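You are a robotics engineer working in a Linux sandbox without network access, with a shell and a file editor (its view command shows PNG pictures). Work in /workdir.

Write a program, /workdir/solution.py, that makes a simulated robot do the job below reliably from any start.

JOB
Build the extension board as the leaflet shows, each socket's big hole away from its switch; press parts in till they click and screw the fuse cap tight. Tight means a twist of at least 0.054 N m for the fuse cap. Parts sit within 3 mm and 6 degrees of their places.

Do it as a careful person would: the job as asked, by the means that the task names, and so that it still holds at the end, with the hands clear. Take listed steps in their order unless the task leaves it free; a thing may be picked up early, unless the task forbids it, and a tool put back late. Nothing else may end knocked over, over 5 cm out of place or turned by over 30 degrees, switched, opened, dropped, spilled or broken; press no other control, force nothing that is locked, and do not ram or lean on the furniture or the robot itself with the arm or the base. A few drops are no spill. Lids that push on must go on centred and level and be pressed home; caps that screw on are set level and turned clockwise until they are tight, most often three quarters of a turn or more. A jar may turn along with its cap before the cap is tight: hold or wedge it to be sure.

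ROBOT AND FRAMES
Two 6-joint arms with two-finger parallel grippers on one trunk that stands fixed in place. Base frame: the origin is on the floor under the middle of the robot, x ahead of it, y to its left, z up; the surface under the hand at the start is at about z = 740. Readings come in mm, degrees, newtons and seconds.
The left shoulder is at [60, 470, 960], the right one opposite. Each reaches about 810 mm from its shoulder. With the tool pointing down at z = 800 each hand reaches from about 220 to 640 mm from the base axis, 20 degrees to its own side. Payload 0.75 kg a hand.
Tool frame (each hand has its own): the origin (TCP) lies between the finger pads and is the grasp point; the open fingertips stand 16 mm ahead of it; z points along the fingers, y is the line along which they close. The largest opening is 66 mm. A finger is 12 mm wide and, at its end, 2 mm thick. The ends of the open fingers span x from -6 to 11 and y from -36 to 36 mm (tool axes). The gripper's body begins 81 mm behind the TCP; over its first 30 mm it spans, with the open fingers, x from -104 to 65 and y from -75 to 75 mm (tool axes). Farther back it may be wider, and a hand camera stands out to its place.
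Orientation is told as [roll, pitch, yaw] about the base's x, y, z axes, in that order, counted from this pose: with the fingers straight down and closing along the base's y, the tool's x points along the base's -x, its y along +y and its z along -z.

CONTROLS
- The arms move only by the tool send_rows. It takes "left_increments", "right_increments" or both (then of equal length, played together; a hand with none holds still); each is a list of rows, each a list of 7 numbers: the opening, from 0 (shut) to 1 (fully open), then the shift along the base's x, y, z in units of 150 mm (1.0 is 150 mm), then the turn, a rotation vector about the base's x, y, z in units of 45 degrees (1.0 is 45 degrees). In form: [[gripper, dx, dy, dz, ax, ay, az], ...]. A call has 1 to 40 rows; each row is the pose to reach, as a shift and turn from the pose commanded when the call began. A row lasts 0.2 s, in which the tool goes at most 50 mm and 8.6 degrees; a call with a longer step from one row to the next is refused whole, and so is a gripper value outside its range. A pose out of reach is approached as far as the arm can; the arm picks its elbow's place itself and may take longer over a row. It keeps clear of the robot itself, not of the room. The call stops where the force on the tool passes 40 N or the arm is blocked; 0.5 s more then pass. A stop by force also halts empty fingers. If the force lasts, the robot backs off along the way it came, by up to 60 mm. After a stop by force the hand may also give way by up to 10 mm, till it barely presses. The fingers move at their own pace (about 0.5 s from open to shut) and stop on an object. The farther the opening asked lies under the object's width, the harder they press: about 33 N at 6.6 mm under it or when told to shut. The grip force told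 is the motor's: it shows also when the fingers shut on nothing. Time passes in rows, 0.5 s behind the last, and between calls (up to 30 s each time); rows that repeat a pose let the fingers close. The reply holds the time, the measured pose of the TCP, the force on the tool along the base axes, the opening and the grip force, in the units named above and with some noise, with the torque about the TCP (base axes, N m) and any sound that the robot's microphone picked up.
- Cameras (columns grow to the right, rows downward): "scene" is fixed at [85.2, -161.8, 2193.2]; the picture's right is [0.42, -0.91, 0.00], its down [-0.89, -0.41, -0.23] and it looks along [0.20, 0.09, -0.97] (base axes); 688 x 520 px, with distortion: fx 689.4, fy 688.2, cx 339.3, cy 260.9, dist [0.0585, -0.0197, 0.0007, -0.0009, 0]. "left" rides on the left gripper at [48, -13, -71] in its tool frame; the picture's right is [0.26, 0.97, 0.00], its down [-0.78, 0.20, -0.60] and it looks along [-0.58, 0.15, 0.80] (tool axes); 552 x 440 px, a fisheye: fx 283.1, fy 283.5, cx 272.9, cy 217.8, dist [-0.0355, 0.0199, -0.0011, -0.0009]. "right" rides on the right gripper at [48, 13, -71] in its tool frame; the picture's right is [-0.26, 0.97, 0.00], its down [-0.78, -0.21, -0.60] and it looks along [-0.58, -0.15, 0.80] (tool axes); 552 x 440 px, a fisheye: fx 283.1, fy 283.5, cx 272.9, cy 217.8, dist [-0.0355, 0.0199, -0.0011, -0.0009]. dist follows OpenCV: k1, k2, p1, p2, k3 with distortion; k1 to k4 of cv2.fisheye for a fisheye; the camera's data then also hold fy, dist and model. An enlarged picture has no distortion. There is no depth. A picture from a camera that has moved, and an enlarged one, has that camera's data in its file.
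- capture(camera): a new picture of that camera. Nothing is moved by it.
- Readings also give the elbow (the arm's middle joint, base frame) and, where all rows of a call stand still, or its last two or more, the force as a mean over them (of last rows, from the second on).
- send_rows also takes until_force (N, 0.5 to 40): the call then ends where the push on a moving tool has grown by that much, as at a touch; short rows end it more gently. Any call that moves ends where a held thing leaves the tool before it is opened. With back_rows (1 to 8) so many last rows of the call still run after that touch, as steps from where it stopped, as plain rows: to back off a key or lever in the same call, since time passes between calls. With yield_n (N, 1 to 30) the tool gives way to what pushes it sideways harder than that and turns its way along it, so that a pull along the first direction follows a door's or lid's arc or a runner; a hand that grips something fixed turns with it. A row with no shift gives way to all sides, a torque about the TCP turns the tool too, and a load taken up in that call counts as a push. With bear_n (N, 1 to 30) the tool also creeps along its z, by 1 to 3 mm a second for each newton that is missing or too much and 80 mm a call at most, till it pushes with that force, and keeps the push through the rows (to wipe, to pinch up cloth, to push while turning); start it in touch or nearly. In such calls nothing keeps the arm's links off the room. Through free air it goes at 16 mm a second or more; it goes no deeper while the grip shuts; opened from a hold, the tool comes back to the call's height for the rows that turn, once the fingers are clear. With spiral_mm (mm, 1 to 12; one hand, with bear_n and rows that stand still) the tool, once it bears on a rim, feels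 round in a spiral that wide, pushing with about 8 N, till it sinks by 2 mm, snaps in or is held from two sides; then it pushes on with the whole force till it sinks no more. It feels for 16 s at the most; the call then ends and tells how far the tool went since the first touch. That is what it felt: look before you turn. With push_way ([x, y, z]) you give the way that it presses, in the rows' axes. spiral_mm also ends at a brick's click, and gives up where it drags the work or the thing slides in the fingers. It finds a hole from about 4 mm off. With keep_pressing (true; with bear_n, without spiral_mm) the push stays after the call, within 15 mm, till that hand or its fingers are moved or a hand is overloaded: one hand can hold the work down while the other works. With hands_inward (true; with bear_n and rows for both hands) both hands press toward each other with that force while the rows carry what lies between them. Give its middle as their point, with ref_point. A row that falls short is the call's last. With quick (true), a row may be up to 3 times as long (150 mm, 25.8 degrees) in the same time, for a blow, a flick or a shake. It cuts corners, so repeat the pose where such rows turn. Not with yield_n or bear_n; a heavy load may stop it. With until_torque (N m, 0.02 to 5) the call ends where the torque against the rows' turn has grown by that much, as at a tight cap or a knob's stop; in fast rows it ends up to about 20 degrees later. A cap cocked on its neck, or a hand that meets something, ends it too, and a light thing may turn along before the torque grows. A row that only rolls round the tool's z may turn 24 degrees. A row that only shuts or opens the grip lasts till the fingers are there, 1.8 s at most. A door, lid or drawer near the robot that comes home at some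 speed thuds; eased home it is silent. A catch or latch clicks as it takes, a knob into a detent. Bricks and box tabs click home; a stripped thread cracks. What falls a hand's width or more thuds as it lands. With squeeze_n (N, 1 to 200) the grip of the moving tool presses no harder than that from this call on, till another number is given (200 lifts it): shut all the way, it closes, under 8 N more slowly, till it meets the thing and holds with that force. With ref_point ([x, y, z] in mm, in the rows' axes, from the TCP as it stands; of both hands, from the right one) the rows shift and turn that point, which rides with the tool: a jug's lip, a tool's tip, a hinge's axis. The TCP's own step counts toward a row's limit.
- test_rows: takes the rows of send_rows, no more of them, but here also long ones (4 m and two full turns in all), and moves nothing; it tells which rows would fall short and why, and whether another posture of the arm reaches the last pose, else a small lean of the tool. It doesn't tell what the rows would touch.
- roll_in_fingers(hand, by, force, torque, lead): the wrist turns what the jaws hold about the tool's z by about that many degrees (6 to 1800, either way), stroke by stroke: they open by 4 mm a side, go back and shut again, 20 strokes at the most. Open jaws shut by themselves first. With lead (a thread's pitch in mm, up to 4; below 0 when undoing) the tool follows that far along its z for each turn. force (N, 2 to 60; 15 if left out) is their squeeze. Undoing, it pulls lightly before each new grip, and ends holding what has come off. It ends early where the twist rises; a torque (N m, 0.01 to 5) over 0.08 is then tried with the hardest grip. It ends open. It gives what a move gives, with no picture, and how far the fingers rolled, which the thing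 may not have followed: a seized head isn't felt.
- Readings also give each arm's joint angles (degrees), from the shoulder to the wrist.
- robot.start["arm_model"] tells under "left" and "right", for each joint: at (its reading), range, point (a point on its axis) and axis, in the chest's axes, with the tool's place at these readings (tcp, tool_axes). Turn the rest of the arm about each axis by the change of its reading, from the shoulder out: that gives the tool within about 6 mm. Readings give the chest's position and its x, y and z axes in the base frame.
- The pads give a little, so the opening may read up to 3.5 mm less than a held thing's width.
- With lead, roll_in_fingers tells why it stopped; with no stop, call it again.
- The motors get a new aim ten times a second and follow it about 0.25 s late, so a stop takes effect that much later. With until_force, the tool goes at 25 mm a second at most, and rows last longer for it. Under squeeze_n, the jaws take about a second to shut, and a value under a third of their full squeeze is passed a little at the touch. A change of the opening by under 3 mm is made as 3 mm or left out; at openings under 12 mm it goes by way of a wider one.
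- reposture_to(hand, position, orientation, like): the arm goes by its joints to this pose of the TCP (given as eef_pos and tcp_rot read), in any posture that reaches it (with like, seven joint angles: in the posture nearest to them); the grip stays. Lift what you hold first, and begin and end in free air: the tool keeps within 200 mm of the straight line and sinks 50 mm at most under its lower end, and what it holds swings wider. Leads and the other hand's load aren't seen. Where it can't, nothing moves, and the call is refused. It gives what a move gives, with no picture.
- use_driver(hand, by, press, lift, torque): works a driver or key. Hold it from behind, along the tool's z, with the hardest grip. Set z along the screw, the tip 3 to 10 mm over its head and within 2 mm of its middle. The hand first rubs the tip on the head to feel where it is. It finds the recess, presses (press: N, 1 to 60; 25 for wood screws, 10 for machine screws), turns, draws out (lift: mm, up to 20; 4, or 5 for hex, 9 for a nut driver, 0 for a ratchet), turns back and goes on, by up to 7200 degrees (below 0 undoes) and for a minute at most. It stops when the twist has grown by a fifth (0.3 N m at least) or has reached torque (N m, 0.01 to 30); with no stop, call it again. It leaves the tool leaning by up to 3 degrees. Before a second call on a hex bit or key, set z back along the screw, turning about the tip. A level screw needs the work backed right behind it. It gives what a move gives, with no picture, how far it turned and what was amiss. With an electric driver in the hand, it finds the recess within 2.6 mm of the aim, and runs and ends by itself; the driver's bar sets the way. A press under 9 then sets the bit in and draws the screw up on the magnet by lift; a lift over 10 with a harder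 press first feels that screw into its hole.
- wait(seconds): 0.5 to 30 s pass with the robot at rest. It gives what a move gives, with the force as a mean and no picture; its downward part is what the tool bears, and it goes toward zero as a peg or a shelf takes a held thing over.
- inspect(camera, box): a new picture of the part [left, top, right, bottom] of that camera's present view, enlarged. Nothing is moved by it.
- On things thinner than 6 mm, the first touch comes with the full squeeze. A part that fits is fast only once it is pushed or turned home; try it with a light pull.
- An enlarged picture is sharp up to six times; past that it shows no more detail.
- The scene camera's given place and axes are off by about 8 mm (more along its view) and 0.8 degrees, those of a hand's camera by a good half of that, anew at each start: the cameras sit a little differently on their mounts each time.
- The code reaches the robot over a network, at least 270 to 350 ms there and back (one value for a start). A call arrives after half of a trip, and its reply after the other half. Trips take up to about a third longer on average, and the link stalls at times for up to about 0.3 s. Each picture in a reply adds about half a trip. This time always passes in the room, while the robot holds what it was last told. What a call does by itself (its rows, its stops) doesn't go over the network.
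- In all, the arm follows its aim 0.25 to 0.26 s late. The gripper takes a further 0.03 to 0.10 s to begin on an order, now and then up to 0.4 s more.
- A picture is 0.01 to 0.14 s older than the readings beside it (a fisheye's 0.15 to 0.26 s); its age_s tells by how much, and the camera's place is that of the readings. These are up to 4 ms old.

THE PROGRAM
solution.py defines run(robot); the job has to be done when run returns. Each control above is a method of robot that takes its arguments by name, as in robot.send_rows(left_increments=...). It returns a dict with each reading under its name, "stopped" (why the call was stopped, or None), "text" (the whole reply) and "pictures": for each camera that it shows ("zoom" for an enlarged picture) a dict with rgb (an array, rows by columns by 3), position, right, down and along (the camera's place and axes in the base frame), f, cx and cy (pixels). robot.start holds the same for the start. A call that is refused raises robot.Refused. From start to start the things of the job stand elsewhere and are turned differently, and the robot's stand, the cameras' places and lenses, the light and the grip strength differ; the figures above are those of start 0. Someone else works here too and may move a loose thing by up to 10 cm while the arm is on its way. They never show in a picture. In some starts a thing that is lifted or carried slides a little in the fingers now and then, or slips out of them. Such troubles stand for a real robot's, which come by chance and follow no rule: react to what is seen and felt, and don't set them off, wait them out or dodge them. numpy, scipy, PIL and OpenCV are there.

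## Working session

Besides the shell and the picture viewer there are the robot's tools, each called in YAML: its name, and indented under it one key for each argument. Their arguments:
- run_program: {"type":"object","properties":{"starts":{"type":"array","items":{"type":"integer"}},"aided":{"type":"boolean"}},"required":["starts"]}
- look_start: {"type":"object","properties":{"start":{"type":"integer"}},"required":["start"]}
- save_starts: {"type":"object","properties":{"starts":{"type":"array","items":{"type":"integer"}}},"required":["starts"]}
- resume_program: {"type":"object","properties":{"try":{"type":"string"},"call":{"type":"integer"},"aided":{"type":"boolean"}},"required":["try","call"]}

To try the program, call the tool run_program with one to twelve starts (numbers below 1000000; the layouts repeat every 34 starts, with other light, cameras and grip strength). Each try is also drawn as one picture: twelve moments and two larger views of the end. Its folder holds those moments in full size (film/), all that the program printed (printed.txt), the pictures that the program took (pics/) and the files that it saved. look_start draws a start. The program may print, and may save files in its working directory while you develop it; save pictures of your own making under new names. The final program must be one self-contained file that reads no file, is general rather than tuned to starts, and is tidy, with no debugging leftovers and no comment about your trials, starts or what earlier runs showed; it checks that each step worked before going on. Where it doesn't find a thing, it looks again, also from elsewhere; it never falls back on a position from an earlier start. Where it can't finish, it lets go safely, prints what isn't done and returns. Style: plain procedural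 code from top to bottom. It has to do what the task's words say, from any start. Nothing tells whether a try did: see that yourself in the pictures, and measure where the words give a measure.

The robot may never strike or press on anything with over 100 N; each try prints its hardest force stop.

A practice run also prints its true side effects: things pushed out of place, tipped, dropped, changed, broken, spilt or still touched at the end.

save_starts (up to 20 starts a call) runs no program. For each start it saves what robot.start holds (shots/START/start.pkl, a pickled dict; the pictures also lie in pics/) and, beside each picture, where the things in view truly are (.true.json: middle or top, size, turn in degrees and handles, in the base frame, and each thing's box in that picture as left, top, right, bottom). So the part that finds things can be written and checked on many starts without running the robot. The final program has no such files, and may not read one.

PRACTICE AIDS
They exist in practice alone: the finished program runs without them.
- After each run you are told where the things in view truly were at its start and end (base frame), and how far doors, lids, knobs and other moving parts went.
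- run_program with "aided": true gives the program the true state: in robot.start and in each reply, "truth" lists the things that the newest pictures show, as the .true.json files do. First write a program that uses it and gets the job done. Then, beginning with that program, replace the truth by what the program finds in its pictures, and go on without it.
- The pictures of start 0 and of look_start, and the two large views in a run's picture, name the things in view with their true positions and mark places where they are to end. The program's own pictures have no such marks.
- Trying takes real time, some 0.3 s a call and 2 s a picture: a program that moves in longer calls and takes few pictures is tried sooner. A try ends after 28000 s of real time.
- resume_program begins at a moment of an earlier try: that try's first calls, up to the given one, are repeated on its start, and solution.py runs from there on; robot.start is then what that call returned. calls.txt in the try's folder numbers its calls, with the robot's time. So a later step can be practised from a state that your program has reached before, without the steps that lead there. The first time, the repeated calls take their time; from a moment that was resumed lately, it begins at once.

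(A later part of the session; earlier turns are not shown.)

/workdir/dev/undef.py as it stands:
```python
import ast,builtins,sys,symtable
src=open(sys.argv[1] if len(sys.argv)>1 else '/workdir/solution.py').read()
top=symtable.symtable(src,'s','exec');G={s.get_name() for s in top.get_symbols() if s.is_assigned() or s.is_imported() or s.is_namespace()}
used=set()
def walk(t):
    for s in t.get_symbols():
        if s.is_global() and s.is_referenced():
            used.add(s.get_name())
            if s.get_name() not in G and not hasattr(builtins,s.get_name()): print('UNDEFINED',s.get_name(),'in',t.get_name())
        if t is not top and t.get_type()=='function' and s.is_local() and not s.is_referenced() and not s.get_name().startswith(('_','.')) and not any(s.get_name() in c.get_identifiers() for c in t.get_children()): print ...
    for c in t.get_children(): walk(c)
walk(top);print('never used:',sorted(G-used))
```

```bash
cd /workdir && ls && ls src dev && cat build.sh && python3 dev/undef.py; wc -l src/*
```

```text
__pycache__
build.sh
dev
mont.py
pics
runs
shots
solution.py
src
src_049
src_bak_061
src_bak_064
src_old
start0
v
dev:
a1.pkl
a1.py
a2.py
a3.py
a4.py
a5.py
a6.py
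a7.py
a8.py
a9.py
an1.py
an2.py
an3.py
an4.py
b1.py
b2.py
b3.py
bundle.py
bundle2.py
dbg.py
dbg_moves.py
dropper.py
e1.py
e10.py
e11.py
e12.py
e13.py
e14.py
e15.py
e16.py
e17.py
e18.py
e19.py
e2.py
e20.py
e21.py
e22.py
e23.py
e24.py
e25.py
e26.py
e27.py
e28.py
e29.py
e3.py
e30.py
e31.py
e32.py
e4.py
e5.py
e50.py
e51.py
e52.py
e53.py
e6.py
e7.py
e8.py
e9.py
ed.py
f1.py
f2.py
f3.py
g1.py
g2.py
g3.py
handeye.pkl
ins.py
kin0.py
lg.py
par.sh
poke.py
r1.py
r_drop.py
r_first.py
r_fric.py
r_peck.py
r_under.py
s1.py
s2.py
s3.py
s4.py
s5.py
strip.py
sum.sh
t1.py
t10.py
t11.py
t12.py
t13.py
t14.py
t15.py
t16.py
t17.py
t2.py
t3.py
t4.py
t5.py
t50.py
t51.py
t52.py
t53.py
t54.py
t55.py
t56.py
t6.py
t60.py
t61.py
t62.py
t63.py
t64.py
t65.py
t66.py
t67.py
t7.py
t70.py
t71.py
t8.py
t9.py
t_alias.py
t_cap.py
t_col.py
t_hand.py
t_up2.py
t_up3.py
t_upside.py
tilt.py
tracing.py
undef.py
util.py
v1.py
vutil.py
which.py
world0.pkl
world1.pkl
world11.pkl
world14.pkl
world17.pkl
world24.pkl
world25.pkl
world31.pkl
world32.pkl
world4.pkl
world8.pkl
world9.pkl
x1.py

src:
00_base.py
10_shapes.py
15_parts.py
20_vision.py
30_arms.py
40_looking.py
45_finding.py
50_clearance.py
55_moving.py
60_calibrating.py
65_planning.py
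70_surveying.py
75_handling.py
80_inserting.py
85_screwing.py
90_main.py
#!/bin/bash
cd /workdir; cat src/[0-9]*.py dev/tracing.py "$@" > solution.py; python3 -m py_compile solution.py
unused x in lathe
unused y in lathe
unused diameter in lathe
unused T in placed
unused seen in refine
unused world in enlarge
unused ys in enlarge
unused side in fence_off
unused rests in find_things
unused spacing in frame_points
unused spacing in finger_points
unused without in relief
unused stations in resample
unused T in sensitivity
unused maps in options
unused inserting in options
unused tools in options
unused openings in options
unused but in board_model
unused kind in things_of
unused states in things_of
unused yaws in search_round
unused thing in neighbours
unused reach in neighbours
unused doubt in best_fit
unused enough in look_in_hand
unused corner in tilted_poses
unused tried in best_corner
unused guide in work_in
unused maps in press_with_fingertips
unused k in log
unused k in print
never used: ['TUNE', '_', 'grasps_of', 'rail_faces', 'restore', 'run', 'sys', 'time']
   128 src/00_base.py
    88 src/10_shapes.py
   100 src/15_parts.py
   268 src/20_vision.py
   141 src/30_arms.py
   106 src/40_looking.py
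   237 src/45_finding.py
    95 src/50_clearance.py
   184 src/55_moving.py
    70 src/60_calibrating.py
   234 src/65_planning.py
   169 src/70_surveying.py
   211 src/75_handling.py
   296 src/80_inserting.py
    58 src/85_screwing.py
   113 src/90_main.py
  2498 total
```

```bash
cd /workdir && cat dev/dbg.py && cat dev/r_drop.py && cat dev/strip.py && cat dev/dropper.py
```

```text
def off(world,arm,place): 
    P=inv(world['board']['pose']@place)@held_pose(arm);return np.r_[P[:3,3],rotvec(P[:3,:3])]
def cstate(world,arm,place,sg):
    F=FEET[arm['held']['kind']];a,b=F['size'];guide=F['guide']
    M=inv(world['board']['pose']@place)@held_pose(arm);c=np.r_[sg*(a,b)/2,0]
    p=apply(M,c)-c
    return np.r_[(rz(-heading(sg))[:2,:2]@p[:2] if arm['held']['kind'] in ROUND else p[:2]*np.sign(sg))*np.sign(F['spare']),guide-p[2],rotvec(M[:3,:3])]
_scene_tiles=scene_tiles
def scene_tiles(world):
    tiles=_scene_tiles(world)
    if not os.path.exists('tiles.pkl'): pickle.dump([{k:v for k,v in t.items() if k!='smooth'} for t in tiles],open('tiles.pkl','wb'))
    return tiles
def run(robot):
    DROP={6:('054_start6','done15',201,859,16),7:('054_start7','done3',100,573,4)}
    d,ck,p,calls,step=DROP[WHICH]
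    world=restore(robot,'/workdir/runs/%s/ck_%s.pkl'%(d,ck))
    P=pickle.load(open('/workdir/runs/%s/p%03d.pkl'%(d,p),'rb'))
    world['things']=P['things'];world['board']=next(t for t in P['things'] if t['kind']=='shell')
    for h,a in world['arms'].items(): a.update(P['arms'][h])
    world['robot'].calls=calls
    take_readings(world,robot.start)
    for a in world['arms'].values():
        if a['held']:
            t=a['held'];t['pose'],t['state'],a['held']=held_pose(a),'dropped',None
            a.update(aim=a['joints'],target=a['joints'],way=np.zeros(6),unsure=True)
    t0=time.time();clear_hands(world);remap(world);log('remap took',time.time()-t0)
    build(world,step)
"""Makes the final solution.py out of src/."""
import glob,re,sys
t=''.join(open(f).read().rstrip('\n')+'\n\n\n' for f in sorted(glob.glob('/workdir/src/[0-9]*.py'))).rstrip('\n')+'\n'
t='\n'.join(l for l in t.split('\n') if not re.match(r'\s*(if not attempt: )?(trace|checkpoint)\(',l))
def sub(a,b):
    global t
    assert t.count(a)==1,(a,t.count(a));t=t.replace(a,b)
sub('    robot = Counted(robot)\n','')
sub('    TRACE["world"] = world\n','')
sub('        world["step"] = number\n','')
sub('''    build(world, 0)


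def build(world, first):
    for number, (kind, place) in list(enumerate(STEPS))[first:]:''','''    for number, (kind, place) in enumerate(STEPS):''')
sub(', "merit": merit}','}')
t=re.sub(r'\n{4,}','\n\n\n',t)
assert not re.search(r'trace|checkpoint|TRACE|Counted|cstate',t)
open(sys.argv[1] if len(sys.argv)>1 else '/workdir/solution.py','w').write(t)
compile(t,'solution.py','exec')
print(len(t.split('\n')),'lines')
_hover=hover_over
def hover_over(world,arm,place):
    _hover(world,arm,place)
    k=arm['held']['kind']
    if DROPS.get(k):
        DROPS[k]-=1;t=arm['held'];t['pose'],t['state'],arm['held']=held_pose(arm),'dropped',None
        set_grip(world,arm,arm['opening']+15)
        raise Setback('test: let go of the '+k)
```

```bash
cd /workdir && cat src/00_base.py src/15_parts.py src/90_main.py
```

```text
"""Builds the extension board with two arms.

Every part is found by fitting a small solid model to enlarged pictures. The scene camera
gives the map of the table; the hand cameras guide each grasp and each insertion.
Lengths are in mm, angles in degrees, and poses are 4 x 4 matrices in the base frame.
"""
import contextlib
import itertools

import cv2
import numpy as np
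from scipy.linalg import block_diag
from scipy.optimize import linprog
from scipy.spatial.transform import Rotation

cv2.setNumThreads(1)

DEG = np.pi / 180
TABLE = 740.0
HANDS = ("left", "right")
UP = np.array([0.0, 0.0, 1.0])


class Setback(Exception):
    """Something didn't go as planned: the hands are cleared and the table is looked over afresh."""


# ---------------------------------------------------------------- poses

def rot(vector):
    """Rotation matrix of a rotation vector in degrees."""
    return cv2.Rodrigues(np.asarray(vector, float) * DEG)[0]


def rotvec(R):
    return Rotation.from_matrix(R).as_rotvec() / DEG


def turn(axis, angle):
    """Rotation about one axis. Like the functions below it, it also takes whole arrays."""
    angle = np.asarray(angle) * DEG
    R = np.zeros((*angle.shape, 3, 3))
    i, j = (axis + 1) % 3, (axis + 2) % 3
    R[..., axis, axis] = 1
    R[..., i, i] = R[..., j, j] = np.cos(angle)
    R[..., j, i] = np.sin(angle)
    R[..., i, j] = -R[..., j, i]
    return R


def rx(angle):
    return turn(0, angle)


def ry(angle):
    return turn(1, angle)


def rz(angle):
    return turn(2, angle)


def pose(R=np.eye(3), p=(0, 0, 0)):
    T = np.zeros((*np.broadcast_shapes(R.shape[:-2], np.shape(p)[:-1]), 4, 4))
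    T[..., :3, :3], T[..., :3, 3], T[..., 3, 3] = R, p, 1
    return T


def at(x, y, z, yaw=0.0):
    return pose(rz(yaw), (x, y, z))


def inv(T):
    R = T[..., :3, :3].swapaxes(-1, -2)
    return pose(R, -(R @ T[..., :3, 3:])[..., 0])


def apply(T, points):
    return np.asarray(points, float) @ T[..., :3, :3].swapaxes(-1, -2) + (T[:, None, :3, 3] if T.ndim > 2 else T[:3, 3])


def shifted(T, shift):
    return pose(T[..., :3, :3], T[..., :3, 3] + shift)


def raised(T, height):
    return shifted(T, np.multiply.outer(height, UP))


def nudged(T, twist):
    """T shifted by twist[:3] and turned about its own origin by twist[3:], in base axes."""
    return pose(rot(twist[3:]) @ T[:3, :3], T[:3, 3] + twist[:3])


def twist_to(A, B):
    """The twist that nudges A onto B."""
    return np.r_[B[:3, 3] - A[:3, 3], rotvec(B[:3, :3] @ A[:3, :3].T)]


def norm(vector):
    return float(np.linalg.norm(vector))


def angle_between(a, b):
    return np.arctan2(norm(np.cross(a, b)), np.dot(a, b)) / DEG


def wrap(angle):
    return (angle + 180) % 360 - 180


def heading(vector):
    vector = np.asarray(vector)
    return np.arctan2(vector[..., 1], vector[..., 0]) / DEG


def lever(offset):
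    """Carries a twist about one point over to a point that lies at this offset from it."""
    L = np.eye(6)
    L[:3, 3:] = np.cross(np.eye(3), offset).T * DEG
    return L


def spread(shift, turn):
    """Covariance of a pose from the standard deviations of its shift and its turn."""
    return np.diag(np.r_[np.broadcast_to(shift, 3), np.broadcast_to(turn, 3)] ** 2.0)


# ---------------------------------------------------------------- the parts
# The board's frame has its origin under the middle of the shell, x along its length away from the
# surge guard and y toward the sockets. Each part's frame has its origin under its middle.

COLUMNS = (-56, -4, 48, 100)
RAIL_PLACES = {"live rail": (-27, "red"), "neutral rail": (0, "dark"), "earth rail": (27, "green")}
SHELL_WALL = prism(rectangle(268, 112, radius=4.8), 0, 34, "ivory", [rectangle(260.3, 104.3)])


def shell_faces():
    faces = SHELL_WALL + prism(rectangle(260.8, 104.8), 0.5, 6, "floor")
    for y, colour in RAIL_PLACES.values():
        faces += patch(rectangle(168, 12, 20, y), 6, colour)
        for end in (1, -1):
            faces += prism(rectangle(3, 18.5, 20 + end * 102, y), 6, 13, "clip")
            for side in (1, -1):
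                faces += prism(rectangle(14, 2.8, 20 + end * 93.7, y + side * 8), 6, 13, "clip")
    faces += prism(rectangle(30.7, 46.5, -108), 6, 11.6, "clip", [rectangle(25, 41, -108)])
    return faces + patch(rectangle(22, 36, -108), 6, "orange")


def rail_faces(colour):
    faces = prism(rectangle(200, 12), 0, 3.5, colour) + prism(rectangle(196, 7.7), 3.5, 15.3, colour)
    faces += patch(rectangle(188, 2.2), 15.3, "brass")
    for k in range(4):
        faces += prism(rectangle(9, 5.4, (k - 1.5) * 52), 15.3, 16, "brass")
    return faces


def plate_holes(socket, switch, charger, holder, lamp):
    holes = [rectangle(*charger, -106, 24), circle(holder, -113, -30), circle(lamp, -86, -30)]
    for x in COLUMNS:
        holes += [rectangle(*socket, x, 24), rectangle(*switch, x, -30)]
    return holes


def module_faces(body, head, colour):
    """The edges are slightly rounded, so the boxes are drawn a trifle smaller than they are."""
    return (prism(rectangle(*np.subtract(body, 0.4)), 0.1, 16, "dark")
            + prism(rectangle(*np.subtract(head, 0.2), radius=1.1), 16, 27.9, colour))


def charger_faces():
    faces = module_faces((18, 40), (22, 45), "grey")
    for y in (9.5, -9.5):
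        faces += patch(rectangle(7, 13.6, 0, y), 27.9, "white") + patch(rectangle(5.4, 12, 0, y), 28, "black")
    return faces


FUSE_IN_BLOCK = at(55, 0, 4)


def block_faces():
    return prism(rectangle(159.8, 35.8, radius=1.5), 0, 16, "wood",
                 [circle(11.4, -55), circle(15.2, 0), circle(8.3, 55)])


# Sections of a finger in the tool's frame: z, its span in x, and its span outward from the pad.
FINGER = np.array([(16, -2.2, 7.8, 0, 1.7), (-14, -13.4, 13.5, 3.1, 15.6), (-35, -30, 26, 4, 25),
                   (-80, -33, 28, 4, 30)])


def finger_faces(opening):
    """The two fingers in the tool's frame, a little larger than they are."""
    faces = []
    for side in (1, -1):
        rings = []
        for z, x0, x1, y0, y1 in FINGER + (1, -1.2, 1.2, -0.8, 1):
            low, high = sorted((side * (opening / 2 + y0), side * (opening / 2 + y1)))
            rings.append(np.array([(x1, high, z), (x0, high, z), (x0, low, z), (x1, low, z)]))
        faces += [([rings[0]], "black", True)]
        for end, root in zip(rings, rings[1:]):
            faces += walls(root, end, "black")
    return faces


FACES = {
    "shell": shell_faces(),
    **{name: rail_faces(colour) for name, (_, colour) in RAIL_PLACES.items()},
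    "surge guard": prism(rectangle(23.8, 39.8, radius=1.2), 0.1, 15.9, "orange"),
    "frame": prism(rectangle(268, 112, radius=4.5), 5, 11, "dark",
                   plate_holes((37, 41), (19, 26), (19, 41), 15, 11)),
    "charger": charger_faces(),
    "socket": module_faces((36, 40), (44, 45), "white") + patch(circle(8.3, 0, 11.7), 27.9, "black")
    + patch(circle(5.9, 9.5, -10.5), 27.9, "black") + patch(circle(5.9, -9.5, -10.5), 27.9, "black"),
    "switch": module_faces((18, 25), (22, 30), "white") + prism(rectangle(15.8, 23.8), 27.9, 28.9, "rocker"),
    "holder": lathe([(11.6, 0, "dark"), (14, 1.2, "dark"), (14, 16, "dark"), (19.6, 16, "dark"), (19.6, 28, "dark"),
                     (12.1, 28, "dark"), (12.1, 36, "brass")]) + patch(circle(7), 36, "black"),
    "lamp": lathe([(8.2, 0, "dark"), (10, 1, "dark"), (10, 16, "dark"), (14, 16, "green"), (14, 28.4, "green"),
                   (11.1, 30, "green")]),
    "cover": prism(rectangle(268, 112, radius=4.8), 0, 10, "blue",
                   plate_holes((45.4, 46.4), (23.4, 31.4), (23.4, 46.4), 21, 15)),
    "fuse": lathe([(4.8, 0, "steel"), (6, 0.6, "steel"), (6, 7, "steel"), (5.8, 7.1, "white"), (5.8, 24.9, "white"),
                   (6, 25, "steel"), (6, 31.4, "steel"), (4.8, 32, "steel")]),
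    "cap": lathe([(22.3, 0, "dark"), (22.3, 22.3, "dark"), (20.4, 23.3, "dark")]),
    "block": block_faces(),
}
MODELS = {name: solid(faces) for name, faces in FACES.items()}


# ---------------------------------------------------------------- the job

def get_ready(world):
    """Maps the table and calibrates both arms."""
    for postures in (PARKED, ASIDE):
        for hand, arm in world["arms"].items():
            reposture(world, arm, postures[hand])
        try:
            survey(world, scene_view(world))
            break
        except Setback as setback:
            print(f"Looking again: {setback}.")
    else:
        raise Setback("the board and the leaflet aren't to be found")
    trace([(t["kind"], round(t["merit"], 2)) for t in world["things"]])
    for arm in world["arms"].values():
        if not persist(world, calibrate, arm):
            raise Setback(f"the {arm['hand']} arm can't be calibrated")
    world["room"] = room_heights(world)
    persist(world, remap)
    persist(world, bring_nearer)


def part_in(world, kind, place):
    """The part that is in this place already, be it put in or fallen in; None if there is none."""
    board = world["board"]["pose"]
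    for thing in things_of(world, kind, STANDING):
        if thing["state"] == "seated" and norm((thing["place"] - place)[:3, 3]) < 1:
            return thing
        for T in equivalents(kind, thing["pose"]) if thing["state"] == "loose" else ():
            error = twist_to(board @ place, T)
            if norm(error[:2]) < 2 and error[2] < FEET[kind]["guide"] - 2 and norm(error[3:]) < 9:
                thing.update(state="seated", place=place, pose=board @ place, height=max(error[2], 0), clicked=False)
                return thing
    return None


def fit_part(world, kind, place):
    """Does one step of the leaflet, going on from wherever an earlier attempt has left it."""
    thing = part_in(world, kind, place)
    if thing is None:
        arm = next((arm for arm in world["arms"].values() if arm["held"]), None)
        if arm is None:
            move = fetch(world, kind, raised(world["board"]["pose"] @ place, release_height(kind)))
            arm = move["arm"]
            arm["place"] = pose((inv(world["board"]["pose"]) @ move["to"])[:3, :3], place[:3, 3])
        thing = insert(world, arm, arm["place"])
        if kind != "cap" and is_home(world, arm, thing):
            return
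    if kind == "cap":
        return screw_tight(world, thing)
    for offset in (22, -30, 74) if kind in LONG else (0, 0):
        if thing["clicked"] or is_home(world, press_with_fingertips(world, thing, offset), thing):
            return
    raise Setback(f"the {kind} doesn't go home")


def clear_hands(world, keep=()):
    """Lifts the hands off the work and puts down what they hold, but for these kinds."""
    for arm in world["arms"].values():
        if not arm["held"] and arm["grip"] == 0 and arm["opening"] > 3:
            set_grip(world, arm, arm["opening"] + 8)
        if tool_pose(arm)[2, 3] < TABLE + 110:
            rise(world, arm)
        if arm["held"] and arm["held"]["kind"] not in keep:
            put_aside(world, arm)


def withdraw(world):
    clear_hands(world)
    park(world)


def persist(world, step, *arguments):
    """True once the step is done. After a setback, or a fit that breaks down, the map is renewed."""
    for attempt in range(8):
        try:
            if attempt:
                clear_hands(world, keep=["fuse"])
                remap(world)
            step(world, *arguments)
            return True
        except (Setback, ValueError, world["robot"].Refused) as setback:
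            print(f"Setback: {setback}.")
    return False


def run(robot):
    robot = Counted(robot)
    world = {"robot": robot, "arms": {hand: new_arm(robot.start, hand) for hand in HANDS}, "moves": 0}
    TRACE["world"] = world
    take_readings(world, robot.start)
    try:
        get_ready(world)
    except (Setback, robot.Refused) as setback:
        print(f"Nothing is done: {setback}.")
        return
    checkpoint(world, "cal")
    build(world, 0)


def build(world, first):
    for number, (kind, place) in list(enumerate(STEPS))[first:]:
        world["step"] = number
        trace("=====", number, kind)
        if not persist(world, fit_part, kind, place):
            print("Not done:", ", ".join(kind for kind, _ in STEPS[number:]) + ".")
            break
        checkpoint(world, "done%d" % number)
    else:
        print("The extension board is built and its fuse cap is tight.")
    if not persist(world, withdraw):
        print("The hands aren't parked.")
```

```bash
cd /workdir && cat src/75_handling.py src/70_surveying.py
```

```text
# ---------------------------------------------------------------- looking closely, picking up, putting down

def neighbours(world, thing, reach=200):
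    return [(MODELS[other["kind"]], other["pose"]) for other in world["things"]
            if other is not thing and other["kind"] != "fuse" and other["state"] in STANDING
            and norm(centre_of(other) - centre_of(thing)) < reach]


def about(T, point, shift, turn, axes=np.eye(3)):
    """Covariance of the pose T from doubts that are told at a point and in axes of their own."""
    L = lever(T[:3, 3] - point) @ np.kron(np.eye(2), axes)
    return L @ spread(shift, turn) @ L.T


def right_way_round(picture, T):
    """The cap's ends have the same outline. The one that faces the camera is its mouth if its middle is darker."""
    height, sight = bounds("cap")[1][2], picture["pose"][:3, 3] - apply(T, middle("cap"))
    flipped = T @ pose(ry(180), UP * height)
    top_first, mouth_first = (T, flipped) if T[:3, 2] @ sight > 0 else (flipped, T)
    if angle_between(top_first[:3, 2], sight) > 68:
        return T
    rings = project(picture, apply(top_first, [level(circle(diameter), height) for diameter in (6, 17)]))[0]
    bore, rim = np.median(sample(picture["smooth"], rings), (1, 2))
    trace("bore", round(bore / rim, 2))
    return mouth_first if bore < 0.8 * rim else top_first


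def look_at(world, arm, thing):
    """The pose of a loose thing as this hand sees it, or None. The fuse's block stands for the fuse."""
    if thing.get("block"):
        seen = look_at(world, arm, thing["block"])
        thing["block"].update({"state": "gone"} if seen is None else {"pose": seen})
        return None if seen is None else seen @ FUSE_IN_BLOCK
    kind, T = thing["kind"], thing["pose"]
    picture = hand_picture(world, arm, surroundings(kind, T, 20))
    others = [fingers(arm), *neighbours(world, thing)]
    swing = min(7, 360 / np.ptp(bounds(kind), axis=0).max())
    tilt = swing if thing.get("propped") else 0.6

    def best_fit(guesses, doubt):
        fits = [locate(picture, MODELS[kind], guess,
                       about(guess, apply(guess, middle(kind)), (doubt, doubt, 1.5), (tilt, tilt, swing)), others)
                for guess in guesses]
        return max(filter(None, fits), key=lambda fit: fit["score"], default=None)

    fit = best_fit(lookalikes(kind, T), 6)
    if fit and kind in LONG and (norm(twist_to(T, fit["pose"])[:3]) > 8 or fit["score"] < 0.75):
        along = best_fit([fit["pose"] @ at(x, 0, 0) for x in range(-104, 105, 13)], 4)
        fit = along if along and along["score"] > fit["score"] + 0.1 else fit
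    trace("look", kind, fit and round(fit["score"], 2), fit and twist_to(T, fit["pose"]), picture=picture, fits=[fit])
    enough = 0.66 if kind in RAIL_PLACES else 0.5 if kind in ("frame", "lamp", "cap") else 0.58
    enough -= 0.15 * thing.get("proven", 0)
    if not fit or fit["score"] < enough or not has_its_colours(picture, MODELS[kind], fit["pose"], others):
        return None
    return right_way_round(picture, fit["pose"]) if kind == "cap" else fit["pose"]


def look_in_hand(arm, picture, others=()):
    """Finds how the part lies between the fingers: as before, as it was taken, or else after a slide."""
    kind, tool, others = arm["held"]["kind"], tool_pose(arm), [fingers(arm), *others]
    edges = model_edges(picture, MODELS[kind], held_pose(arm), others)
    fits = [(edges and judge(picture, edges, held_pose(arm)), 0.07)]
    for T, shift, swing, bonus in ((tool @ inv(arm["grasp"]), 1.1, 1, 0), (held_pose(arm), 4, 6, -0.06)):
        covariance = about(T, apply(tool, (2, 0, 11)), (shift, 0.8, shift), (0.7, swing, 0.7), tool[:3, :3])
        fits.append((locate(picture, MODELS[kind], T, covariance, others, good=0.9), bonus))
    enough = max([50] + [0.7 * len(fit["matched"]) for fit, _ in fits if fit])
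    merits = [fit["score"] * min(1, len(fit["matched"]) / enough) + bonus if fit else 0 for fit, bonus in fits]
    fit = fits[np.argmax(merits)][0]
    trace("in hand", kind, np.array(merits), fit and twist_to(inv(arm["grasp"]), inv(tool) @ fit["pose"]), picture=picture, fits=[fit])
    if max(merits) > 0.6:
        arm["in hand"] = inv(tool) @ fit["pose"]
    return max(merits) > 0.5


def shut_on(world, move, lying):
    """Shuts the fingers on a part that has this pose, and notes how they hold it."""
    arm, thing, T = move["arm"], move["thing"], lying @ move["grasp"]
    set_grip(world, arm, 0, squeeze_n=200)
    trace("shut", arm["opening"], move["width"], twist_to(T, tool_pose(arm)), arm["force"])
    if not -4 < arm["opening"] - move["width"] < (4 if move["final"] else 9):
        set_grip(world, arm, max(arm["opening"], move["width"]) + 8)
        if thing.get("block"):
            thing["state"] = "dropped"
        raise Setback(f"the fingers haven't shut on the {thing['kind']}")
    grasp = move["grasp"] @ nudged(np.eye(4), twist_to(np.eye(4), inv(T) @ tool_pose(arm)) * (1, 0, 1, 0, 1, 0))
    arm.update({"held": thing, "grasp": grasp, "in hand": inv(grasp), "held width": arm["opening"],
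                "taken from": lying})
    thing.update(state="held", block=None, propped=False, proven=False)


def pick_up(world, move, seen):
    arm, kind = move["arm"], move["thing"]["kind"]
    lying = seen @ inv(move["thing"]["pose"]) @ move["from"]
    T = lying @ move["grasp"]
    arrive(world, arm, raised(T, 18), np.array([(0, 0, 12)]), 1.0)
    glide(world, arm, T, 4)
    trace("at grasp", twist_to(T, tool_pose(arm)), arm["force"])
    if tool_pose(arm)[2, 3] - T[2, 3] > 4:
        raise Setback(f"the fingers don't get down round the {kind}")
    shut_on(world, move, lying)
    glide(world, arm, raised(T, HOVER))
    look_in_hand(arm, hand_picture(world, arm, surroundings(kind, held_pose(arm), 8), 1000))


def hand_over(world, giver):
    """Passes a rail that lay on its side to the other hand, which takes it by its back. Gives that hand."""
    move = plan_hand_over(world, giver)
    taker, back = move["arm"], pose(p=-HANDS_APART * UP)
    travel(world, giver, joints_for(giver, move["from"] @ inv(giver["in hand"])))
    look_in_hand(giver, hand_picture(world, giver, surroundings(move["thing"]["kind"], held_pose(giver), 10)))
    lying, taker["grip"] = held_pose(giver), move["width"] + 22
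    T = lying @ move["grasp"]
    travel(world, taker, joints_for(taker, T @ back))
    try:
        glide(world, taker, T @ pose(p=-25 * UP))
        arrive(world, taker, T @ pose(p=-25 * UP), np.array([(0, 0, 12)]), 1.0)
        glide(world, taker, T, 4)
        shut_on(world, move, lying)
        giver["held"] = None
        set_grip(world, giver, giver["opening"] + 24)
    finally:
        empty = taker if giver["held"] else giver
        glide(world, empty, true_pose(empty, empty["target"]) @ back)
        travel(world, empty, PARKED[empty["hand"]])
    return taker


def let_go(world, arm, spare):
    thing = arm["held"]
    thing["pose"], thing["state"], arm["held"] = held_pose(arm), "loose", None
    set_grip(world, arm, arm["opening"] + 2 * spare + 2)


def put_down(world, arm, target):
    thing = arm["held"]
    travel(world, arm, joints_for(arm, raised(target @ inv(arm["in hand"]), HOVER)))
    look_in_hand(arm, hand_picture(world, arm, surroundings(thing["kind"], held_pose(arm), 10)))
    T = target @ inv(arm["in hand"])
    glide(world, arm, raised(T, 8))
    glide(world, arm, raised(T, -2), 3)
    trace("put down", twist_to(T, tool_pose(arm)), arm["force"])
    relax(world, arm)
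    let_go(world, arm, 5)
    thing["pose"] = target
    rise(world, arm)


def put_aside(world, arm):
    """Puts the held part down wherever the hand can do that best, or else where it was taken from."""
    thing, maps = arm["held"], relief(world)
    poses = [T for spot in stopovers(world, maps, thing["kind"], 300, usual_rests(thing["kind"]))
             for T in equivalents(thing["kind"], spot)]
    poses = np.array([arm["taken from"], *poses])
    costs = tool_costs(arm, maps, poses @ inv(arm["in hand"]), np.full(len(poses), arm["opening"] + 12))
    put_down(world, arm, poses[(costs + 3 * (poses[:, 2, 2] < 0.9)).argmin()])


def reach_for(world, move):
    """Picks a part up as planned; False if it lies so differently that the move has to be planned anew."""
    arm, thing = move["arm"], move["thing"]
    trace("plan", thing["kind"], arm["hand"], move["final"], round(move["cost"], 1), move["width"], round(move["opening"]), move["from"][:3, 3], move["to"][:3, 3], "tilts", [round(angle_between(-(move[end] @ move["grasp"])[:3, 2], UP)) for end in ("from", "to")])
    park(world, but=arm)
    arm["grip"] = move["opening"]
    travel(world, arm, joints_for(arm, raised(move["from"] @ move["grasp"], HOVER)))
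    seen = look_at(world, arm, thing)
    if seen is None:
        thing["state"] = "loose" if thing.get("block") else "dropped" if thing.get("proven") else "gone"
        raise Setback(f"the {thing['kind']} isn't where it was")
    change = twist_to(thing["pose"], seen)
    if norm(change[3:]) > 25 or norm(change[:3]) > 12:
        thing["pose"] = seen
        return False
    pick_up(world, move, seen)
    return True


def fetch(world, kind, goal):
    """Gets a part of this kind into a hand that can bring it to the goal; gives its last move."""
    things = things_of(world, kind)
    if not things:
        raise Setback(f"no {kind} is to be found")
    things = [thing for thing in things if thing.get("propped")] or things
    for _ in range(8):
        move = next_move(world, things, goal)
        things = [move["thing"]] if move else things
        for thing in things:
            thing["doubted"] = True
        if move is None:
            raise Setback(f"no hand can get at the {kind}")
        if reach_for(world, move):
            if move["final"]:
                return move
            if by_its_side(move):
                put_aside(world, hand_over(world, move["arm"]))
            else:
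                put_down(world, move["arm"], move["to"])
    raise Setback(f"the {kind} doesn't come into a good grip")


def bring_nearer(world):
    """Moves the parts that the board would shut off as it grows."""
    for thing in [thing for thing in world["things"] if thing["kind"] in GRIPS and not thing.get("block")]:
        for _ in range(2):
            later = relief(finished(world, thing["kind"]), [thing])
            if thing["kind"] in LONG or options(world, later, thing["kind"], [thing["pose"]], 5)[0].min() < 5.5:
                break
            move = next_move(world, [thing])
            if move and reach_for(world, move):
                put_down(world, move["arm"], move["to"])


# ---------------------------------------------------------------- the map of the table
# A thing is loose, held, seated in the board, dropped, or gone from where the map had it.

WALL = 530
SEARCH_SPOTS = [(x, y, TABLE) for x in (310, 530) for y in (-340, -120, 100, 320, 520)]


def board_model(world, but=None):
    """The board as it is built so far. What lies under the frame is too dim to be of use."""
    seated = [thing for thing in world["things"] if thing["state"] == "seated" and thing is not but]
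    faces = FACES["shell"]
    if any(thing["kind"] == "frame" for thing in seated):
        faces = SHELL_WALL + patch(rectangle(260, 104), 20, "shade")
        seated = [thing for thing in seated if thing["place"][2, 3] > 20]
    return solid(faces + [face for thing in seated for face in placed(FACES[thing["kind"]], thing["place"])])


def move_board(world, T):
    world["board"]["pose"] = T
    for thing in world["things"]:
        if thing["state"] == "seated":
            thing["pose"] = T @ thing["place"]


def things_of(world, kind, states=("loose",)):
    return [thing for thing in world["things"] if thing["kind"] == kind and thing["state"] in states]


def missing(world):
    """How many of each kind the map lacks. The fuse is looked for only once it has left its block."""
    counts = {**COUNTS, "fuse": min(len(things_of(world, "fuse", ("dropped", "gone"))), 1)}
    counts = {kind: count - len(things_of(world, kind, (*STANDING, "held"))) for kind, count in counts.items()}
    return {kind: count for kind, count in counts.items() if count > 0}


def scene_view(world):
    return add_contrast(top_view(scene_tiles(world), WORK_LOW, WORK_HIGH))


def survey(world, view):
    """Makes the first map."""
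    world["things"] = find_things(view, {"shell": 1, "cover": 1, "frame": 1, "block": 1})
    if not things_of(world, "shell"):
        raise Setback("the board's shell isn't to be seen")
    world["board"], world["leaflet"] = world["things"][0], find_leaflet(view)
    world["home"], world["wall"] = world["board"]["pose"], world["board"]["pose"][1, 3] + WALL
    fence_off(world, view)
    world["things"] += find_things(view, missing(world))
    points = np.vstack([surroundings(thing["kind"], thing["pose"], 0)[:, :2] for thing in world["things"]])
    outline = cv2.convexHull(np.rint(points - MAP_LOW)[:, ::-1].astype(np.int32))
    world["table"] = cv2.fillConvexPoly(np.zeros(MAP_SIZE, np.uint8), outline, 1) > 0
    world["room"] = room_heights(world)


def find_board(world, view):
    """Finds the board anew, wherever it has got to."""
    model, T = board_model(world), world["board"]["pose"]
    fit = locate(view, model, T, spread((3, 3, 0.5), (0.2, 0.2, 1.5)), reaches=(3, 2))
    if not fit or fit["score"] < 0.55:
        merit, T = max(matches(view, "shell", model, (0, 0), 3), key=lambda match: match[0], default=(0, T))
        trace("board anew", merit, twist_to(world["board"]["pose"], T))
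        if merit > 0.55:
            move_board(world, settled("shell", T, view["pose"][:3, 3]))


def is_there(world, thing):
    """True if a close look from above shows the thing. The map then has it as it is seen."""
    outline = surroundings(thing["kind"], thing["pose"], 0)
    arm = bring_camera(world, outline, 160 + np.ptp(outline, axis=0).max() / 3)
    seen = arm and look_at(world, arm, thing)
    if seen is not None:
        thing.update(pose=seen, doubted=False, proven=thing["state"] == "gone", state="loose")
    return seen is not None


def add_from(world, view):
    """Looks for what the map lacks in a view."""
    fence_off(world, view)
    for thing in world["things"]:
        if thing["state"] in STANDING:
            cover_up(view, silhouette(view, thing))
    for _ in range(4):
        found = find_things(view, missing(world), None)
        if not found:
            return
        trace("found", missing(world), [(t["kind"], t["pose"][:2, 3].round(), round(t["merit"], 2)) for t in found], picture=view)
        world["things"] += [thing for thing in found if is_there(world, thing)]


def look_down(world, spot):
    """Looks for what the map lacks on the table round a spot, with a hand's camera."""
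    spot = np.array(spot, float)
    arm = bring_camera(world, spot + frame_points(-110, 110, -110, 110, 0, 40), 300)
    if arm is None:
        return
    picture = hand_picture(world, arm, frame_points(*(spot[[0, 0, 1, 1]] + (-180, 180, -180, 180)), TABLE, 40))
    hidden = draw(picture, [fingers(arm)], (0, 0, *picture["rgb"].shape[1::-1]))[1] > 0
    picture["rgb"] = picture["rgb"] * ~hidden[..., None]
    view = top_view([picture], spot[:2] - 180, spot[:2] + 180)
    view["covered"] &= cv2.erode(view["rgb"].max(2), np.ones((7, 7))) > 0
    add_from(world, add_contrast(view))


def laid_on(heights, kind, T):
    """The pose in which a part comes to lie on a map of heights if it sinks from T and tilts a little."""
    centre = pose(p=apply(T, middle(kind)))
    points = apply(T, body_points(kind, 7))
    ground = heights[tuple(np.clip(points[:, :2] - MAP_LOW, 0, MAP_SIZE - 1).astype(int).T)]
    rise_of_points = np.c_[np.ones(len(points)), points[:, :2] - centre[:2, 3]]
    height, slope_x, slope_y = linprog((1, 0, 0), -rise_of_points, points[:, 2] - ground,
                                       bounds=[(None, None), (-0.3, 0.3), (-0.3, 0.3)]).x
    return centre @ pose(rot(np.array([slope_y, -slope_x, 0]) / DEG), UP * height) @ inv(centre) @ T


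def search_round(world, thing):
    """Looks closely for a part that has fallen, in the ways in which it could lie on or against others."""
    kind, spot = thing["kind"], np.r_[centre_of(thing)[:2], TABLE]
    model, reach = MODELS[kind], 60 + np.ptp(surroundings(kind, thing["pose"], 0)[:, :2], axis=0) / 2
    region = spot + frame_points(-reach[0], reach[0], -reach[1], reach[1], 30, 30)
    arm = bring_camera(world, region, 130 + reach.max())
    if arm is None:
        return
    picture, heights = hand_picture(world, arm, region), relief(world)[0]
    yaws = heading(thing["pose"][:3, 0]) + (np.arange(-24, 25, 12) if kind in LONG else np.arange(0, 360, 45))
    guesses = [laid_on(heights, kind, at(*spot + (x, y, 0), yaw) @ resting(kind, rest)) for rest in RESTS[kind][:3]
               for yaw in yaws for x, y in itertools.product(range(-60, 61, 24), repeat=2)]
    fits, solid_ground = [], cv2.erode(heights, np.ones((11, 11)))
    for guess in [thing["pose"], *guesses]:
        swing = (3, 3, 5) if kind in LONG else (10, 10, 18)
        covariance = about(guess, apply(guess, middle(kind)), (10, 10, 5), swing)
        fit = locate(picture, model, guess, covariance, [fingers(arm)], good=0)
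        if fit and clearances([solid_ground], fit["pose"][None], model["points"])[0, 0] > -5:
            fits.append(fit)
    fits.sort(key=lambda fit: -fit["score"] * min(len(fit["matched"]) / 300, 1))
    trace("round", kind, [round(fit["score"], 2) for fit in fits[:8]], picture=picture, fits=fits[:1])
    likely = (fit for fit in fits if has_its_colours(picture, model, fit["pose"], [fingers(arm)]))
    for fit in itertools.islice(likely, 2):
        found = {"kind": kind, "pose": fit["pose"], "state": "loose", "propped": True}
        if is_there(world, found):
            return world["things"].append(found)


def remap(world):
    """Brings the map up to date: with the scene camera, then with the hands' cameras."""
    park(world)
    view = scene_view(world)
    find_board(world, view)
    world["things"] = [thing for thing in world["things"] if thing["state"] != "loose" or not thing.get("block")]
    for thing in world["things"]:
        if thing["state"] == "gone" or thing["state"] == "loose" and thing is not world["board"] and (
                thing["doubted"] or likeness(view, MODELS[thing["kind"]], thing["pose"]) < 0.6):
            if not is_there(world, thing):
                thing["state"] = "gone"
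    add_from(world, view)
    for thing in [thing for thing in world["things"] if thing["state"] in ("dropped", "gone")]:
        if thing["kind"] in missing(world):
            look_down(world, (*centre_of(thing)[:2], TABLE))
        if thing["kind"] in missing(world) and (thing["state"] == "dropped" or thing.get("propped")):
            search_round(world, thing)
    for spot in SEARCH_SPOTS:
        if missing(world):
            look_down(world, spot)
    world["things"] = [thing for thing in world["things"]
                       if thing["state"] in (*STANDING, "held") or thing["kind"] in missing(world).keys() - {"fuse"}]
    if not things_of(world, "fuse", (*STANDING, "held")):
        world["things"] += [{"kind": "fuse", "pose": block["pose"] @ FUSE_IN_BLOCK, "state": "loose", "block": block}
                            for block in things_of(world, "block")]
```

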